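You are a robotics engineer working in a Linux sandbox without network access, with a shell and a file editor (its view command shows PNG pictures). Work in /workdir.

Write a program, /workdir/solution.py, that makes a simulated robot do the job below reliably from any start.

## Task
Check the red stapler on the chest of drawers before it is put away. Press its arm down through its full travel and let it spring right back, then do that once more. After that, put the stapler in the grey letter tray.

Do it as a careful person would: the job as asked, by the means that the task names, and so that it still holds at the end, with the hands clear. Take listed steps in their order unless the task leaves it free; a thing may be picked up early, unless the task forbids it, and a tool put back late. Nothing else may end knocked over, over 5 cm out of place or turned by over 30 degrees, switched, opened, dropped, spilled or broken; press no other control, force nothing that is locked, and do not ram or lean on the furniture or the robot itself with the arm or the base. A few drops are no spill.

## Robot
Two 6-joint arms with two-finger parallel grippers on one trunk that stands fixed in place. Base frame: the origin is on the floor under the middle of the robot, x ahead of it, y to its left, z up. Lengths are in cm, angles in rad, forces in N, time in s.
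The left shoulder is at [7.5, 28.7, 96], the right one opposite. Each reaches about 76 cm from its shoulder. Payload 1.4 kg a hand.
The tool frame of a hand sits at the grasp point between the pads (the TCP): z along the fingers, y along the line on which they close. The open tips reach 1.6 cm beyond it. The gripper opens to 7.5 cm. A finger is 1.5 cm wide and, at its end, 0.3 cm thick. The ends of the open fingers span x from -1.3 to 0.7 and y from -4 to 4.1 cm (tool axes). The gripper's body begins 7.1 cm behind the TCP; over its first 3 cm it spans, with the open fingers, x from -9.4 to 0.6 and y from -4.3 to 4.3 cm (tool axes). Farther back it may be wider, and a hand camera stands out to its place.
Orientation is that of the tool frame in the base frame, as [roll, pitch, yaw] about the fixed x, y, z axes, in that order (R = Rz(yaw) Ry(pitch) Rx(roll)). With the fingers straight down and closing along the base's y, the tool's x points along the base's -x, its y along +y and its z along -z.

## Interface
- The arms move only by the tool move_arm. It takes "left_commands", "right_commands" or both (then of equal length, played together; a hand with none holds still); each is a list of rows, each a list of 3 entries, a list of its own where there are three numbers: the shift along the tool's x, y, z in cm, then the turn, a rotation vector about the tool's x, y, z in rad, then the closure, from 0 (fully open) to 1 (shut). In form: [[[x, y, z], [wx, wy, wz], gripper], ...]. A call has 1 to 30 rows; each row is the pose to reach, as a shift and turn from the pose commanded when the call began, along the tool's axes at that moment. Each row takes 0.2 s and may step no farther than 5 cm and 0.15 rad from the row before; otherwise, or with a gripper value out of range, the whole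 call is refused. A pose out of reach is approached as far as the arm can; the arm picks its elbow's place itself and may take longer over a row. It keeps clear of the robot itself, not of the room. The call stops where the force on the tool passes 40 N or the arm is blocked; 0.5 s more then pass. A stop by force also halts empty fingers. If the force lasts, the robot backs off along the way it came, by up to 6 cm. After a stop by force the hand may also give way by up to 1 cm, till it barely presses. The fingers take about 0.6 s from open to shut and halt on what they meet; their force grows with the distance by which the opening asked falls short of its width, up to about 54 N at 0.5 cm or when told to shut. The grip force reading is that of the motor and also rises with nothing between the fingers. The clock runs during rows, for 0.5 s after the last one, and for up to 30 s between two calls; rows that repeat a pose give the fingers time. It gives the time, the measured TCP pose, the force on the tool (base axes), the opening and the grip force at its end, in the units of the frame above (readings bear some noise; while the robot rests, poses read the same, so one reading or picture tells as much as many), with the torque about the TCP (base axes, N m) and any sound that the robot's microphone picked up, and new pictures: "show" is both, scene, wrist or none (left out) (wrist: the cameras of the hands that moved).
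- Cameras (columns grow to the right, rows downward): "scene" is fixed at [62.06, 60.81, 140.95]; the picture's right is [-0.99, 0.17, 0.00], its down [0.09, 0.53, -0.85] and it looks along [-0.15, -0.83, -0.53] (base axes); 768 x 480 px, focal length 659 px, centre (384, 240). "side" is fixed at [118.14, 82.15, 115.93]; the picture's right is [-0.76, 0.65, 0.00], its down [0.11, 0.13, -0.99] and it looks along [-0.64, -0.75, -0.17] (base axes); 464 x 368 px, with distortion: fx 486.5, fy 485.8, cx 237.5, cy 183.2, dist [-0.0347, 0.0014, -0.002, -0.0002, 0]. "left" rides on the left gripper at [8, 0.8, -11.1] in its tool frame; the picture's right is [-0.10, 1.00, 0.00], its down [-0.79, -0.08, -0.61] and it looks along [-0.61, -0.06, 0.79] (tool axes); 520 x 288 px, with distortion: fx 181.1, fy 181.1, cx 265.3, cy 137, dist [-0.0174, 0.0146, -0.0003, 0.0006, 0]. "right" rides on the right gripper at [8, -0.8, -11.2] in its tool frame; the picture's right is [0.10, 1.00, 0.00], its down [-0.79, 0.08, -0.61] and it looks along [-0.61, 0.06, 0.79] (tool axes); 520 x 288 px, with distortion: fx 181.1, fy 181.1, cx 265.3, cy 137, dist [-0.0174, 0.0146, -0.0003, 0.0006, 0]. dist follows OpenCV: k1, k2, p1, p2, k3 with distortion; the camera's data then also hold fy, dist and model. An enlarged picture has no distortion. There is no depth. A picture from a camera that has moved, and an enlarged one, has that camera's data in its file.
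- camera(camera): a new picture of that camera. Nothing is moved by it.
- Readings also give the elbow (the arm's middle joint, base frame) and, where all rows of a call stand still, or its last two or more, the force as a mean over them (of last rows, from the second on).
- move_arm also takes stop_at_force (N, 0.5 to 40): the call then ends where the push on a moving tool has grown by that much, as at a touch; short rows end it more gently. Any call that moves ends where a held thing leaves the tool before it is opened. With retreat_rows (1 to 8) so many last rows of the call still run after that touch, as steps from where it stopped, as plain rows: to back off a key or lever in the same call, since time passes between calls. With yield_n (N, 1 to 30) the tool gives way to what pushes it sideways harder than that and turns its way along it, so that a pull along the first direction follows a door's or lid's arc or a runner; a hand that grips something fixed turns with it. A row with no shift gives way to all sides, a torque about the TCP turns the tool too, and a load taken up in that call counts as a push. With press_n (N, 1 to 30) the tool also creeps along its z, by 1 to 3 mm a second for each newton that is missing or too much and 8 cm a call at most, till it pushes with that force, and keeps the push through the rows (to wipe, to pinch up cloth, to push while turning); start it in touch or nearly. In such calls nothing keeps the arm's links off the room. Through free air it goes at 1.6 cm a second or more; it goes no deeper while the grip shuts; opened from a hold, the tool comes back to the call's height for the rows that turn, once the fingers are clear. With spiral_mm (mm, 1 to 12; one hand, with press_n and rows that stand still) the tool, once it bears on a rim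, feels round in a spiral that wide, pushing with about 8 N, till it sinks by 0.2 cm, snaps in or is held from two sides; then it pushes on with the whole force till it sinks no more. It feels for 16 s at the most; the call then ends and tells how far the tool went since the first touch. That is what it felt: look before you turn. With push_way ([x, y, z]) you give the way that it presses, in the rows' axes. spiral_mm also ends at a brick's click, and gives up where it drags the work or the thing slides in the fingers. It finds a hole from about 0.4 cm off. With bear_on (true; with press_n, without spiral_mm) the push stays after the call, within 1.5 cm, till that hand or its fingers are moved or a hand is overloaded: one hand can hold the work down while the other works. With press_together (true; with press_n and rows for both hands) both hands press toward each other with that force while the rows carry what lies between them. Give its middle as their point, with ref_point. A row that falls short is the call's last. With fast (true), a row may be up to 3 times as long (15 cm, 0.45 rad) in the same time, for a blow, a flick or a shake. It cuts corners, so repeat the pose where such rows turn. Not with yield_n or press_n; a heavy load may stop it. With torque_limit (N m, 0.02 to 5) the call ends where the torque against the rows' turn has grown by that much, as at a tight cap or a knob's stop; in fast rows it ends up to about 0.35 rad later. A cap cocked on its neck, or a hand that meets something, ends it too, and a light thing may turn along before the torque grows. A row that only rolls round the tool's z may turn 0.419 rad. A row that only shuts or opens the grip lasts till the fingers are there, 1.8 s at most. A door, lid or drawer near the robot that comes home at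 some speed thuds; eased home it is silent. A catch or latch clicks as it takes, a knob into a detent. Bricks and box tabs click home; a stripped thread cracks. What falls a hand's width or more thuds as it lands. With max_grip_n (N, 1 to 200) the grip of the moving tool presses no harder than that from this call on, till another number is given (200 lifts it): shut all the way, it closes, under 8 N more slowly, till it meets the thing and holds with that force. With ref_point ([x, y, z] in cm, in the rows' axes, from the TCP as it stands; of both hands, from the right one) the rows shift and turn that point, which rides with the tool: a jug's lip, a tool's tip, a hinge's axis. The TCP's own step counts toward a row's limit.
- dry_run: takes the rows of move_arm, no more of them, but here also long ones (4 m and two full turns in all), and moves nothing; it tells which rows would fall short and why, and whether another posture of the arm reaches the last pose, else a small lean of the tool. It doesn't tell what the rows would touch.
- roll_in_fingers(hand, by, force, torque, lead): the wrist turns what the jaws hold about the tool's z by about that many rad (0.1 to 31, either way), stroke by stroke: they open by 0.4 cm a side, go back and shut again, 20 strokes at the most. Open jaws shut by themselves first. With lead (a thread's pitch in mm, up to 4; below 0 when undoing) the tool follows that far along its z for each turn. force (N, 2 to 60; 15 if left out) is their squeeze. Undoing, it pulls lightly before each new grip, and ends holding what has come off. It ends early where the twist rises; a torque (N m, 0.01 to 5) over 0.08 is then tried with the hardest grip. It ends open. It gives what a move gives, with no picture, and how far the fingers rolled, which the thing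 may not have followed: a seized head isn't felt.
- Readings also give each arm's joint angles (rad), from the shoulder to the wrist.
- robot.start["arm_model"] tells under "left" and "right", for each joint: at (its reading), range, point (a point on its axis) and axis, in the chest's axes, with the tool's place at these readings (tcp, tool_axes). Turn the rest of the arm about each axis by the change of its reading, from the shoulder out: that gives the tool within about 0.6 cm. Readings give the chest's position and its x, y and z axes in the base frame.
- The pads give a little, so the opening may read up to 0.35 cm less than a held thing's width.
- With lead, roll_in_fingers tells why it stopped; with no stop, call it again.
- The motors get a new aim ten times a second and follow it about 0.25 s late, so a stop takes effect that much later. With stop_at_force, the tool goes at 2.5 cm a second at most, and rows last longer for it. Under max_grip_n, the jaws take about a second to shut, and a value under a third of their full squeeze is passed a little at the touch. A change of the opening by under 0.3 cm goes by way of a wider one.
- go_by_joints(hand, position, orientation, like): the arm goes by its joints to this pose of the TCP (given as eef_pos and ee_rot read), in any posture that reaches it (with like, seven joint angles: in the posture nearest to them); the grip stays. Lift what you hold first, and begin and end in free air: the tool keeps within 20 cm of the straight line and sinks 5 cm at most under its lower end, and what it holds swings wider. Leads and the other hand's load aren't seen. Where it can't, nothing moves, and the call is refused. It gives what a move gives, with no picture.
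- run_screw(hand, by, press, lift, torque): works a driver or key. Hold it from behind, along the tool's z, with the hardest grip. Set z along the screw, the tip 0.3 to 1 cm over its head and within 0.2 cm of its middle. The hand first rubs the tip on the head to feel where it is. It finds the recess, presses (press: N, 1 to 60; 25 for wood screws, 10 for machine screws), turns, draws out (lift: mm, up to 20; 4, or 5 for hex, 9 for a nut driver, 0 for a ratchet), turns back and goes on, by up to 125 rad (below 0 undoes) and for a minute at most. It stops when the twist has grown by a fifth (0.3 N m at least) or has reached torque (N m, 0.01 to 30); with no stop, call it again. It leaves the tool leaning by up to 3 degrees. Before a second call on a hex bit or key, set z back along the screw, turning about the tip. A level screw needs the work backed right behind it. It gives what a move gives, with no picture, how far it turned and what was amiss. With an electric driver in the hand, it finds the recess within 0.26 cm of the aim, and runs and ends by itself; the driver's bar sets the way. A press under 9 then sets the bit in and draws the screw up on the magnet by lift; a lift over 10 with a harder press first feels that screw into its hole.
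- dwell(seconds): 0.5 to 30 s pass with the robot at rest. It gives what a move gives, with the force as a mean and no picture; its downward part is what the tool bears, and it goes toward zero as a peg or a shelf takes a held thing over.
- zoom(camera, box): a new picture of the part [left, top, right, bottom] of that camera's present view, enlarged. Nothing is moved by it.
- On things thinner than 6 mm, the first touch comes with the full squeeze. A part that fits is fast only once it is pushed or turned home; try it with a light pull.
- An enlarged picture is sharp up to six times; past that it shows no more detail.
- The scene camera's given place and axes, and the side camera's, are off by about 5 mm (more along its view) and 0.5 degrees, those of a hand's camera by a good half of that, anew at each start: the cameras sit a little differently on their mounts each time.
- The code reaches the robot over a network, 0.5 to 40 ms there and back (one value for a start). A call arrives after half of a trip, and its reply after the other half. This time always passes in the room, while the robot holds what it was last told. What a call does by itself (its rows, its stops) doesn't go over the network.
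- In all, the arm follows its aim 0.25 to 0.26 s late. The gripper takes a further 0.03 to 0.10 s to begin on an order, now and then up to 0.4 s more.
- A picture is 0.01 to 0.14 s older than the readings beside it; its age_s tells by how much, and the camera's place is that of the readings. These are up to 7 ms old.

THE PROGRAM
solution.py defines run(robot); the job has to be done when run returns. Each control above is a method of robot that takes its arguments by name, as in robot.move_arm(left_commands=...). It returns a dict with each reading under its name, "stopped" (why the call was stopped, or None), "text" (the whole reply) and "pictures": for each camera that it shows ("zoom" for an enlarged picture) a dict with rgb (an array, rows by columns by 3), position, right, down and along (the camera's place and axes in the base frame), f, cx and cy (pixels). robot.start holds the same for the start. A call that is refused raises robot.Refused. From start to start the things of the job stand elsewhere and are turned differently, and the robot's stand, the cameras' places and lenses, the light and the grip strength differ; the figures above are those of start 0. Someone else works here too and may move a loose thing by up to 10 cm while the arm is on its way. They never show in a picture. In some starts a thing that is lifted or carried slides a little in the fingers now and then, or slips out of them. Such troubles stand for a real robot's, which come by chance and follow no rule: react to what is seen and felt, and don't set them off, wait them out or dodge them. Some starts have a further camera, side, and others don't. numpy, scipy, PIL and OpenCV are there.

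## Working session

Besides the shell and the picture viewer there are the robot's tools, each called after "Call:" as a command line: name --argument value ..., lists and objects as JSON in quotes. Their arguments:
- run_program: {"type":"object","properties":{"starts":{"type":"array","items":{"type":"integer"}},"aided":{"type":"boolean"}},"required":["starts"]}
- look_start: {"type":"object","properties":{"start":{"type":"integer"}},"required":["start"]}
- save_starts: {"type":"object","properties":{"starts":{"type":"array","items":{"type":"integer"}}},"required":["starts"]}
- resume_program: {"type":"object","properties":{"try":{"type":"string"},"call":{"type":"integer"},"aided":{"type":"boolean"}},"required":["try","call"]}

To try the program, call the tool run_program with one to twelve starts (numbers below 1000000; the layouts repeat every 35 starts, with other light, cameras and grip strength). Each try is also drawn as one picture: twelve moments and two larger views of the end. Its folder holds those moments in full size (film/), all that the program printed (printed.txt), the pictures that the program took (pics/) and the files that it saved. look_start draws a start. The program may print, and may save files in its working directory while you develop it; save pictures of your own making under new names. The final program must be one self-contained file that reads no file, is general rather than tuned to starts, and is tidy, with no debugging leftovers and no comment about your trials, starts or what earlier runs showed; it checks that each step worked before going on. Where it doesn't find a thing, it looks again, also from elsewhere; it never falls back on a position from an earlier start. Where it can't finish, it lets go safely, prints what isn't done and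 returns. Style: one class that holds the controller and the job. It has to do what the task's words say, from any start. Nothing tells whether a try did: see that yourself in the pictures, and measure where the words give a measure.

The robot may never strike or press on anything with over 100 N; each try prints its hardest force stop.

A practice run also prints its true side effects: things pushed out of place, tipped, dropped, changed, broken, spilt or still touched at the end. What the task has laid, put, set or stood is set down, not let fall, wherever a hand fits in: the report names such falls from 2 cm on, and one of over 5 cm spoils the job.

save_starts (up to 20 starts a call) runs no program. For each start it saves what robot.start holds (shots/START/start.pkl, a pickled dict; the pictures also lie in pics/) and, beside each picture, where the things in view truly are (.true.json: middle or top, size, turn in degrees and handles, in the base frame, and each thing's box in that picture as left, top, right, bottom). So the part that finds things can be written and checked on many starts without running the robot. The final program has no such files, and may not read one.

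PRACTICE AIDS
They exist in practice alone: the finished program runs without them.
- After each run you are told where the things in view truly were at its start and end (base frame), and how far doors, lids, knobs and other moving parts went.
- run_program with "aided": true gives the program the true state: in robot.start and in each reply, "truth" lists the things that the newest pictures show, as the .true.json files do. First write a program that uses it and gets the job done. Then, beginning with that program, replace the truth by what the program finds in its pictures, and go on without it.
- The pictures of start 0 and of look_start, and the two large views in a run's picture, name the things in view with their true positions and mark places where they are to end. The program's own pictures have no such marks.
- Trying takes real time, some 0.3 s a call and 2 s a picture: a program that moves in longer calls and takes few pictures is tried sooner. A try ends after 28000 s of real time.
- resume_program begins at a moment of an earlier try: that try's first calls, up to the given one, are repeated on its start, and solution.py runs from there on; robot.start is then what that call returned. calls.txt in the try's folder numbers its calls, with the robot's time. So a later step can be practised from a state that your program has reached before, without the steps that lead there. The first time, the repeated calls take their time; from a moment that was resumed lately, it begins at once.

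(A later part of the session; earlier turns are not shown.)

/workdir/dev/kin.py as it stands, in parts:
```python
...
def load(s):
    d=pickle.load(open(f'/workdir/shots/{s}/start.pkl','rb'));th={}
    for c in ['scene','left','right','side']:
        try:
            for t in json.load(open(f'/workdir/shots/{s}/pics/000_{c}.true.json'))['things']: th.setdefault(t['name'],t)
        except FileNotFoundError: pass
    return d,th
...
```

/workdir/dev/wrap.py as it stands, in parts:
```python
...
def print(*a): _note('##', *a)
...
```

```bash
cd /workdir && ls runs && cat runs/006_start14/trace.txt | cut -c1-220 && cat dev/kin.py && python3 -c "
import pickle
s=pickle.load(open('shots/0/start.pkl','rb'))
print(s.keys()); print(s['arm_model']['left']); print(s['text'][:1500])"
```

```text
003_start2
004_start0
004_start16
004_start28
004_start32
004_start4
005_start5
006_start0
006_start14
006_start22
1 camera scene sight<survey TRUE [58.8, 7.6, 81.6] y127.0 t0 z80.0 a-0.0
   far [58.66  7.9  80.  ] [ -0.   0. -53.] b17 c10 e0.84 f0.96 v1.06
2 zoom scene close_up<sight<survey TRUE [58.8, 7.6, 81.6] y127.0 t0 z80.0 a-0.0
   far [58.75  7.99 80.  ] [  0.  -0. -53.] b11 c3 e1.00 f0.98 v0.99
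3 camera side sight<survey TRUE [58.8, 7.6, 81.6] y127.0 t0 z80.0 a-0.0
   far [58.83  7.65 80.  ] [  0.  -0. -53.] b9 c3 e1.00 f0.89 v0.87
4 zoom side close_up<sight<survey TRUE [58.8, 7.6, 81.6] y127.0 t0 z80.0 a-0.0
   far [58.83  7.68 80.  ] [  0.  -0. -53.] b9 c3 e1.00 f0.90 v0.84
5 5.0 park_right_hand [ 29.03  16.3  102.05] e  F [0.5, 0.0, -0.1] w 7.49 TRUE [58.8, 7.6, 81.6] y127.0 t0 z80.0 a-0.0 !! None ['right hand out of reach, approached as far as the arm can: row 8 (row 8: joint 4 at its end
6 9.9 travel<approach<press_twice [58.17  7.76 95.95] e [-0.15  0.04  0.45] F [4.8, -2.5, 2.2] w 7.49 TRUE [58.8, 7.6, 81.6] y127.0 t0 z80.0 a-0.0
7 11.8 travel<approach<press_twice [58.33  7.66 91.8 ] e [ 0.01 -0.06  0.8 ] F [5.3, -1.7, 2.6] w 7.49 TRUE [58.8, 7.6, 81.6] y127.0 t0 z80.0 a-0.0
8 camera left fit_from_hand<_fit<look_closely TRUE [58.8, 7.6, 81.6] y127.0 t0 z80.0 a-0.0
   hand [57.87  7.81 83.55] d[-0.63  0.32 -0.65] [0.1 1.8 4. ] c5 e0.97 f0.87 v0.32
9 13.9 approach<press_twice [59.72  5.83 89.34] e [0.02 0.1  0.48] F [-11.6, 3.8, -2.0] w 0.0 TRUE [58.8, 7.6, 81.6] y127.0 t0 z80.0 a-0.0
10 camera left fit_from_hand<_fit<look_closely TRUE [58.8, 7.6, 81.6] y127.0 t0 z80.0 a-0.0
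   hand [57.93  7.43 83.57] d[ 0.06 -0.38 -0.24] [0.5 0.9 0.4] c3 e1.00 f0.97 v0.30
11 15.2 line_up<stroke<press_twice [59.69  5.52 89.02] e [-0.08  0.16  0.65] F [-4.0, 1.7, 1.0] w 0.0 TRUE [58.8, 7.6, 81.6] y127.0 t0 z80.0 a-0.0
12 zoom scene close_up<watch_arm<stroke TRUE [58.8, 7.6, 81.6] y127.0 t0 z80.0 a-0.0
13 zoom side close_up<watch_arm<stroke TRUE [58.8, 7.6, 81.6] y127.0 t0 z80.0 a-0.0
14 17.8 stroke<press_twice [61.33  4.76 85.86] e [ 1.56 -0.6   2.96] F [-4.1, 1.8, 4.8] w 0.0 TRUE [58.8, 7.6, 81.6] y127.0 t0 z80.0 a5.2
15 19.0 rise<stroke<press_twice [61.71  4.6  85.41] e [ 1.94 -0.76  3.51] F [-1.8, 1.4, 4.3] w 0.0 TRUE [58.8, 7.6, 81.6] y127.0 t0 z80.0 a7.0
16 20.1 rise<stroke<press_twice [62.15  4.4  85.03] e [ 2.38 -0.96  4.13] F [-0.4, -0.7, 5.1] w 0.0 TRUE [58.8, 7.6, 81.6] y127.0 t0 z80.0 a8.4 !! None ['heard: thud']
17 21.2 rise<stroke<press_twice [62.76  4.38 84.56] e [ 2.99 -0.98  4.66] F [2.1, -0.6, 6.0] w 0.0 TRUE [58.8, 7.6, 81.6] y127.0 t0 z80.0 a9.0
18 22.3 rise<stroke<press_twice [62.96  4.33 84.15] e [ 3.19 -1.03  5.25] F [-3.0, 1.5, 6.8] w 0.0 TRUE [58.8, 7.6, 81.6] y127.0 t0 z80.0 a9.0
19 23.5 rise<stroke<press_twice [63.39  4.36 83.47] e [ 3.62 -1.    5.57] F [0.3, 0.7, 6.7] w 0.0 TRUE [58.8, 7.6, 81.6] y127.0 t0 z80.0 a9.0
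20 24.6 rise<stroke<press_twice [63.73  4.39 82.96] e [ 3.96 -0.97  6.06] F [-0.3, 1.1, 7.6] w 0.0 TRUE [58.8, 7.6, 81.6] y127.0 t0 z80.0 a9.0
21 25.7 rise<stroke<press_twice [64.1   4.39 82.69] e [ 4.33 -0.97  6.79] F [0.1, 1.3, 9.3] w 0.0 TRUE [58.8, 7.6, 81.6] y127.0 t0 z80.0 a9.0
22 zoom scene close_up<watch_arm<stroke TRUE [58.8, 7.6, 81.6] y127.0 t0 z80.0 a9.0
23 zoom side close_up<watch_arm<stroke TRUE [58.8, 7.6, 81.6] y127.0 t0 z80.0 a9.0
24 28.2 stroke<press_twice [59.76  5.85 88.3 ] e [-0.01  0.49 -1.57] F [-4.5, 1.7, -4.0] w 0.0 TRUE [56.6, 8.0, 81.6] y123.0 t0 z80.0 a-0.0
25 zoom scene close_up<watch_arm<stroke TRUE [56.6, 8.0, 81.6] y123.0 t0 z80.0 a-0.0
26 zoom side close_up<watch_arm<stroke TRUE [56.6, 8.0, 81.6] y123.0 t0 z80.0 a-0.0
## stroke False -2.71 {} {}
## Stopped: the stapler's arm did not go through its travel
import numpy as np, pickle, json
from scipy.spatial.transform import Rotation as Rot
def rotm(axis,a):
    x,y,z=axis; K=np.array([[0,-z,y],[z,0,-x],[-y,x,0]])
    return np.eye(3)+np.sin(a)*K+(1-np.cos(a))*K@K
class Arm:
    def __init__(s,start,hand):
        m=start['arm_model'][hand]
        s.idx=[i for i in range(7) if np.linalg.norm(m['axis'][i])>.5]
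        C=np.array(start['chest axes']).T; c=np.array(start['chest position'])
        s.q0=np.array(m['at'])[s.idx]; s.lim=np.array(m['range'])[s.idx]
        s.pt=np.array(m['point'])[s.idx]@C.T+c
        ax=np.array(m['axis'])[s.idx]@C.T; s.ax=ax/np.linalg.norm(ax,axis=1)[:,None]
        s.p0=C@np.array(m['tcp'])+c; s.R0=Rot.from_matrix(C@np.array(m['tool_axes']).T).as_matrix()
    def fk(s,q):
        R=np.eye(3);t=np.zeros(3);P=[];A=[]
        for i in range(6):
            P.append(R@s.pt[i]+t);A.append(R@s.ax[i])
            Ri=rotm(s.ax[i],q[i]-s.q0[i]); t=t+R@(s.pt[i]-Ri@s.pt[i]); R=R@Ri
        p=R@s.p0+t;P=np.array(P);A=np.array(A)
        J=np.vstack([np.cross(A,p-P).T,A.T])
        return p,R@s.R0,J,P
    def ik(s,p,R,q=None):
        q=np.array([.4,.9,2.2,.6,1.57,0.]) if q is None else q.copy()
        W=np.array([1,1,1,20,20,20])
        for it in range(60):
            pp,RR,J,_=s.fk(q)
            e=np.r_[p-pp,Rot.from_matrix(R@RR.T).as_rotvec()]*W
            if np.linalg.norm(e)<.02: return q,True
            J=J*W[:,None]
            dq=np.linalg.solve(J.T@J+.3*np.eye(6),J.T@e)
            q=np.clip(q+dq*min(1,.4/np.abs(dq).max()),s.lim[:,0],s.lim[:,1])
        return q,False
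def toolR(head,tilt):
    d=np.array([np.cos(head),np.sin(head),0]);u=np.array([0,0,1.])
    z=d*np.sin(tilt)-u*np.cos(tilt); y=np.cross(u,d); return np.c_[np.cross(y,z),y,z]
def load(s):
    d=pickle.load(open(f'/workdir/shots/{s}/start.pkl','rb'));th={}
    for c in ['scene','left','right','side']:
        try:
            for t in json.load(open(f'/workdir/shots/{s}/pics/000_{c}.true.json'))['things']: th.setdefault(t['name'],t)
        except FileNotFoundError: pass
    return d,th
if __name__=='__main__':
  np.set_printoptions(precision=2,suppress=True,linewidth=200)
  for s in range(35):
    d,th=load(s);out=[]
    for hand in('left','right'):
        A=Arm(d,hand)
        yaw=np.radians(th['stapler']['yaw']);c=np.array(th['stapler']['centre'])
        h=yaw if np.cos(yaw)*(c[0]-6)+np.sin(yaw)*(c[1]-A.pt[0][1])>0 else yaw+np.pi
        def mint(p,h):
            for t in range(0,91,3):
                q,ok=A.ik(p,toolR(h,np.radians(t)))
                if ok and q[2]<2.75: return t
        tc=np.array(th['letter tray']['centre']);hp=np.array(th['stapler arm']['handles'][0])
        rad=lambda p:np.arctan2(p[1]-A.pt[0][1],p[0]-6)
        out.append((hand,'grasp',mint(np.r_[c[:2],82.5],h),'press',mint(hp,h),mint(hp,rad(hp)),'tray',mint(tc,rad(tc))))
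    print(s,round(np.degrees((yaw+np.pi/2)%np.pi-np.pi/2)),out)
dict_keys(['stopped', 'text', 'time', 'left_eef_pos', 'left_ee_rot', 'left_wrist_force', 'left_wrist_torque', 'left_grip_width', 'left_gripper_force', 'left_joint angles', 'left_elbow', 'right_eef_pos', 'right_ee_rot', 'right_wrist_force', 'right_wrist_torque', 'right_grip_width', 'right_gripper_force', 'right_joint angles', 'right_elbow', 'chest position', 'chest axes', 'pictures', 'arm_model'])
{'at': [0.69621, 0.16144, 0.0, 1.49871, 1.4837, 1.57411, 0.69429], 'range': [[-2.58309, 3.01942], [-1.53589, 2.05949], [0.0, 0.0], [0.03491, 3.05433], [-1.53589, 1.53589], [0.03491, 3.10669], [-2.05949, 2.05949]], 'point': [[6.0, 30.0, -4.09], [7.53, 28.72, 0.0], [7.53, 28.72, 0.0], [10.79, 26.0, 26.06], [29.92, 10.0, 29.85], [32.94, 7.48, 22.44], [29.91, 10.03, 18.92]], 'axis': [[0.0, 0.0, -1.0], [0.6413, 0.7673, 0.0], [0.0, 0.0, 0.0], [0.6413, 0.7673, 0.0], [0.6413, 0.7673, 0.0], [0.7673, -0.6413, -0.0022], [-0.0004, -0.004, 1.0]], 'slides': [False, False, False, False, False, False, False], 'tcp': [25.52, 10.09, 5.82], 'tool_axes': [[-1.0, 0.0018, -0.0004], [0.0018, 1.0, 0.004], [0.0004, 0.004, -1.0]]}
time: 0.0
left_eef_pos: [25.52, 10.1, 101.82]
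left_ee_rot: [3.138, 0.0, 3.14]
left_wrist_force: [-0.3, -0.9, 0.4]
left_wrist_torque: [-0.02, -0.04, -0.01]
left_grip_width: 7.5
left_gripper_force: 0.1
left_joint angles: [0.696, 0.161, 0.0, 1.499, 1.484, 1.574, 0.695]
left_elbow: [10.8, 25.99, 122.1]
right_eef_pos: [25.47, -10.03, 102.11]
right_ee_rot: [-3.141, 0.005, -3.138]
right_wrist_force: [-0.2, -0.5, -0.6]
right_wrist_torque: [0.0, 0.02, 0.03]
right_grip_width: 7.5
right_gripper_force: 0.1
right_joint angles: [0.7, 0.159, 0.0, 1.489, 1.491, 1.574, 0.696]
right_elbow: [10.7, -26.01, 122.1]
chest position: [0.0, -0.01, 95.99]
chest axes: [[1.0, 0.0, 0.0], [0.0, 1.0, 0.0], [0.0, 0.0, 1.0]]
```

View /workdir/start0/pics/000_scene.png

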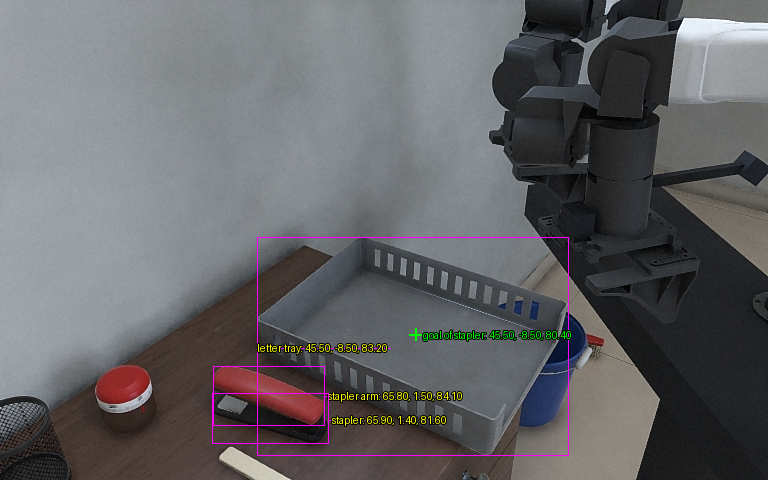

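```bash
cd /workdir && for r in 006_start0 006_start22; do cut -c1-200 runs/$r/trace.txt | sed -n '9,40p'; echo; done; ls runs/006_start0 runs/006_start0/film; cat dev/tplan.py; cat shots/0/pics/000_scene.true.json | head -c 2500
```

```text
5 5.6 park_right_hand [ 25.52  10.1  101.82] e  F [-0.3, 0.5, 0.4] w 7.5 TRUE [65.9, 1.4, 81.6] y150.0 t0 z80.0 a-0.0 !! None ['right hand out of reach, approached as far as the arm can: row 7 (row 7:
6 10.8 travel<approach<press_twice [64.71  2.79 96.09] e [-0.04  0.04  0.59] F [-7.8, 3.3, -1.7] w 7.5 TRUE [65.9, 1.4, 81.6] y150.0 t0 z80.0 a-0.0
7 12.8 travel<approach<press_twice [64.85  2.78 92.04] e [0.1  0.03 1.04] F [5.3, -2.8, 2.4] w 7.5 TRUE [65.9, 1.4, 81.6] y150.0 t0 z80.0 a-0.0
8 camera left fit_from_hand<_fit<look_closely TRUE [65.9, 1.4, 81.6] y150.0 t0 z80.0 a-0.0
   hand [66.04  0.27 86.35] d[ 0.79 -2.2   2.15] [ 0.7 -4.6 -2. ] c13 e0.89 f0.97 v0.65
9 14.9 approach<press_twice [66.63  0.31 90.31] e [0.22 0.27 0.65] F [-12.3, 6.1, -0.4] w 0.0 TRUE [65.9, 1.4, 81.6] y150.0 t0 z80.0 a-0.0
10 camera left fit_from_hand<_fit<look_closely TRUE [65.9, 1.4, 81.6] y150.0 t0 z80.0 a-0.0
   hand [65.71 -0.06 86.28] d[-0.34 -0.33  1.28] [ 0.9 -4.1 -0.3] c6 e1.00 f0.99 v0.57
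11 16.1 line_up<stroke<press_twice [66.44 -0.32 89.66] e [ 0.37 -0.03  0.5 ] F [11.1, -5.1, 1.0] w 0.0 TRUE [65.9, 1.4, 81.6] y150.0 t0 z80.0 a0.0
12 zoom scene close_up<watch_arm<stroke TRUE [65.9, 1.4, 81.6] y150.0 t0 z80.0 a0.0
13 zoom side close_up<watch_arm<stroke TRUE [65.9, 1.4, 81.6] y150.0 t0 z80.0 a-0.0
14 18.7 stroke<press_twice [67.79 -0.91 88.55] e [ 1.72 -0.62  4.56] F [1.9, 0.3, 5.2] w 0.0 TRUE [65.9, 1.4, 81.6] y150.0 t0 z80.0 a5.2
15 19.9 rise<stroke<press_twice [67.98 -1.03 88.29] e [ 1.91 -0.74  5.3 ] F [1.1, 0.1, 5.4] w 0.0 TRUE [65.9, 1.4, 81.6] y150.0 t0 z80.0 a6.4
16 21.0 rise<stroke<press_twice [68.29 -1.13 87.8 ] e [ 2.22 -0.84  5.81] F [-7.2, 3.3, 5.8] w 0.0 TRUE [65.9, 1.4, 81.6] y150.0 t0 z80.0 a8.5 !! None ['heard: thud']
17 22.1 rise<stroke<press_twice [68.66 -1.27 87.58] e [ 2.59 -0.98  6.59] F [-5.2, 1.7, 5.8] w 0.0 TRUE [65.9, 1.4, 81.6] y150.0 t0 z80.0 a9.0
18 23.2 rise<stroke<press_twice [68.99 -1.46 87.49] e [ 2.92 -1.17  7.5 ] F [2.2, -0.9, 6.1] w 0.0 TRUE [65.9, 1.4, 81.6] y150.0 t0 z80.0 a9.0
19 24.3 rise<stroke<press_twice [69.36 -1.63 87.31] e [ 3.29 -1.34  8.32] F [-4.2, 1.6, 7.5] w 0.0 TRUE [65.9, 1.4, 81.6] y150.0 t0 z80.0 a9.0
20 25.4 rise<stroke<press_twice [69.78 -1.76 87.15] e [ 3.71 -1.47  9.16] F [-1.3, 0.9, 8.4] w 0.0 TRUE [65.9, 1.4, 81.6] y150.0 t0 z80.0 a9.0
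21 26.6 rise<stroke<press_twice [69.98 -1.87 86.98] e [ 3.91 -1.58  9.99] F [-4.7, 1.7, 8.9] w 0.0 TRUE [65.9, 1.4, 81.6] y150.0 t0 z80.0 a9.0
22 zoom scene close_up<watch_arm<stroke TRUE [65.9, 1.4, 81.6] y150.0 t0 z80.0 a9.0
23 zoom side close_up<watch_arm<stroke TRUE [65.9, 1.4, 81.6] y150.0 t0 z80.0 a9.0
24 29.0 stroke<press_twice [66.21 -0.11 90.8 ] e [0.14 0.18 0.14] F [-5.8, 4.2, -0.7] w 0.0 TRUE [65.2, 1.7, 81.6] y150.0 t0 z80.0 a-0.0
25 zoom scene close_up<watch_arm<stroke TRUE [65.2, 1.7, 81.6] y150.0 t0 z80.0 a-0.0
26 zoom side close_up<watch_arm<stroke TRUE [65.2, 1.7, 81.6] y150.0 t0 z80.0 a-0.0
## stroke False 0.49 {'side': np.float64(8.9)} {'scene': np.float64(-0.1), 'side': np.float64(-0.5)}
## Stopped: the stapler's arm did not go through its travel

5 6.2 park_right_hand [ 30.16  14.25 102.16] e  F [0.2, 0.0, -0.3] w 7.5 TRUE [69.2, 1.8, 81.6] y158.0 t0 z80.0 a-0.0 !! None ['right hand out of reach, approached as far as the arm can: row 8 (row 8:
6 12.0 travel<approach<press_twice [67.09  3.18 96.  ] e [-0.17 -0.12  0.5 ] F [-8.5, 3.9, -1.1] w 7.5 TRUE [69.2, 1.8, 81.6] y158.0 t0 z80.0 a-0.0
7 13.9 travel<approach<press_twice [67.3   3.17 92.18] e [ 0.04 -0.13  1.18] F [0.5, -0.3, 2.9] w 7.5 TRUE [69.2, 1.8, 81.6] y158.0 t0 z80.0 a-0.0
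8 camera left fit_from_hand<_fit<look_closely TRUE [69.2, 1.8, 81.6] y158.0 t0 z80.0 a-0.0
   hand [69.19  1.56 84.28] d[-0.22 -0.2   0.08] [ 1.   1.5 -1.5] c5 e1.00 f0.97 v0.73
9 16.0 approach<press_twice [69.61  1.56 89.5 ] e [0.02 0.05 0.67] F [-10.6, 5.1, -0.1] w 0.0 TRUE [69.2, 1.8, 81.6] y158.0 t0 z80.0 a-0.0
10 camera left fit_from_hand<_fit<look_closely TRUE [69.2, 1.8, 81.6] y158.0 t0 z80.0 a-0.0
   hand [69.13  1.44 84.33] d[-0.07 -0.12  0.08] [-0.2  1.4  0.1] c7 e0.94 f0.97 v0.83
11 17.2 line_up<stroke<press_twice [69.56  1.5  89.23] e [0.04 0.1  0.87] F [0.3, 0.6, 0.9] w 0.0 TRUE [69.2, 1.8, 81.6] y158.0 t0 z80.0 a-0.0
12 zoom scene close_up<watch_arm<stroke TRUE [69.2, 1.8, 81.6] y158.0 t0 z80.0 a-0.0
13 zoom side close_up<watch_arm<stroke TRUE [69.2, 1.8, 81.6] y158.0 t0 z80.0 a-0.0
14 19.9 stroke<press_twice [70.61  1.02 86.71] e [ 1.09 -0.38  3.51] F [-2.2, 1.7, 3.1] w 0.0 TRUE [69.2, 1.8, 81.6] y158.0 t0 z80.0 a2.5
15 21.1 rise<stroke<press_twice [70.94  0.83 86.53] e [ 1.42 -0.57  4.33] F [-1.4, 0.5, 4.6] w 0.0 TRUE [69.2, 1.8, 81.6] y158.0 t0 z80.0 a3.1
16 22.2 rise<stroke<press_twice [71.18  0.69 86.15] e [ 1.66 -0.71  4.95] F [-2.3, 1.4, 4.3] w 0.0 TRUE [69.2, 1.8, 81.6] y158.0 t0 z80.0 a5.1
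17 23.4 rise<stroke<press_twice [71.38  0.62 85.67] e [ 1.86 -0.78  5.47] F [-4.8, 1.4, 4.8] w 0.0 TRUE [69.2, 1.8, 81.6] y158.0 t0 z80.0 a7.6
18 24.5 rise<stroke<press_twice [71.66  0.58 85.36] e [ 2.14 -0.82  6.16] F [-0.1, -0.9, 4.9] w 0.0 TRUE [69.2, 1.8, 81.6] y158.0 t0 z80.0 a8.9 !! None ['heard: thud']
19 25.6 rise<stroke<press_twice [71.97  0.31 85.19] e [ 2.45 -1.09  6.99] F [-6.6, 2.2, 5.9] w 0.0 TRUE [69.2, 1.8, 81.6] y158.0 t0 z80.0 a9.0
20 26.8 rise<stroke<press_twice [72.29  0.16 85.05] e [ 2.77 -1.24  7.85] F [-6.1, 2.9, 6.2] w 0.0 TRUE [69.2, 1.8, 81.6] y158.0 t0 z80.0 a9.0
21 27.9 rise<stroke<press_twice [72.66 -0.   84.88] e [ 3.14 -1.4   8.68] F [-6.8, 3.7, 7.6] w 0.0 TRUE [69.2, 1.8, 81.6] y158.0 t0 z80.0 a9.0
22 zoom scene close_up<watch_arm<stroke TRUE [69.2, 1.8, 81.6] y158.0 t0 z80.0 a9.0
23 zoom side close_up<watch_arm<stroke TRUE [69.2, 1.8, 81.6] y158.0 t0 z80.0 a9.0
24 30.4 stroke<press_twice [69.31  1.49 88.02] e [-0.21  0.09 -1.84] F [0.1, 0.4, -2.4] w 0.0 TRUE [69.2, 1.8, 81.6] y158.0 t0 z80.0 a-0.0
25 zoom scene close_up<watch_arm<stroke TRUE [69.2, 1.8, 81.6] y158.0 t0 z80.0 a-0.0
26 zoom side close_up<watch_arm<stroke TRUE [69.2, 1.8, 81.6] y158.0 t0 z80.0 a-0.0
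## stroke False -0.82 {'scene': np.float64(8.7), 'side': np.float64(8.7)} {'scene': np.float64(0.1), 'side': np.float64(-0.0)}
## Stopped: the stapler's arm did not go through its travel

runs/006_start0:
calls.txt
film
film.png
log.pkl
pics
printed.txt
solution.py
trace.txt

runs/006_start0/film:
00_0s.png
01_0s.png
02_0s.png
03_6s.png
04_11s.png
05_11s.png
06_16s.png
07_16s.png
08_22s.png
09_29s.png
10_29s.png
11_29s.png
from kin import *
import time
exec(open('p1_head.py').read()+open('p3_plan.py').read())
np.set_printoptions(precision=1,suppress=True,linewidth=200)
d,th=load(0);arm=arm_dimensions(d,'left');A=Arm(d,'left');rng=np.random.default_rng(0);bad=0;n=0
for i in range(400):
    p=rng.uniform([35,-25,82],[75,30,100]);R=tool_axes(rng.uniform(-2,1.3),rng.uniform(0,1.3))@turn(UP*rng.uniform(-1,1))
    if spare_reach(arm,p,R)>0: n+=1;bad+=not A.ik(p,R,np.array([.4,.7,1.4,.6,1.57,0]))[1]
print('ik',n,bad)
for s in range(35):
    d,th=load(s);st=th['stapler'];t=th['letter tray'];t0=time.time()
    S=dict(place=np.r_[st['centre'][:2],80],axes=turn(UP*np.radians(st['yaw']+180)));tray=np.r_[t['centre'][:2],np.radians(t['yaw'])]
    a,c=plan_press(arm,S,tray);p,R=press_pose(S,a)
    o=f"{s} P {a[0]} {np.degrees(a[1:]).round().astype(int)} c{c:.1f} r{spare_reach(arm,p+3*UP,R):.1f} {np.array(room_around(p-2*UP,R,0,tray))}"
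    g,c=plan_grip(arm,S,tray);p,R=grip_pose(S,g)
    o+=f" G {g[0]} {np.degrees(g[1:3]).round().astype(int)} {g[3]} c{c:.1f} r{spare_reach(arm,p+5*UP,R):.1f} {np.array(room_around(p,R,g[3],tray))}"
    c,p,h=plan_set_down(arm,tray,g[2],[-g[0]*np.sign(np.cos(g[1]))])[0];R=tool_axes(h,g[2])
    print(o+f" S c{c:.1f} r{spare_reach(arm,p+5*UP,R):.1f} {np.array(room_around(p,R,6,tray))}")
print(time.time()-t0)
{"time_s": 0.0, "things": [{"name": "stapler arm", "centre": [65.8, 1.5, 84.1], "handles": [[69.4, -0.6, 85.6]], "moves": "turns", "axis": [0.5, 0.86, 0.0], "pivot": [60.8, 4.4, 82.4], "now": -0.0, "shut_open": [0.0, 9.0], "box": [213, 366, 324, 425]}, {"name": "stapler", "centre": [65.9, 1.4, 81.6], "size": [15.0, 3.8, 3.2], "yaw": 150.0, "tilt": 0, "foot_top_z": [80.0, 83.2], "box": [212, 393, 328, 443]}, {"name": "tray", "top": [45.5, -8.5, 80.4], "size": [24.0, 33.0], "yaw": -132.0}, {"name": "letter tray", "centre": [45.5, -8.5, 83.2], "size": [25.5, 34.5, 6.5], "yaw": -132.0, "tilt": 0, "foot_top_z": [80.0, 86.5], "box": [257, 237, 568, 455]}]}
```

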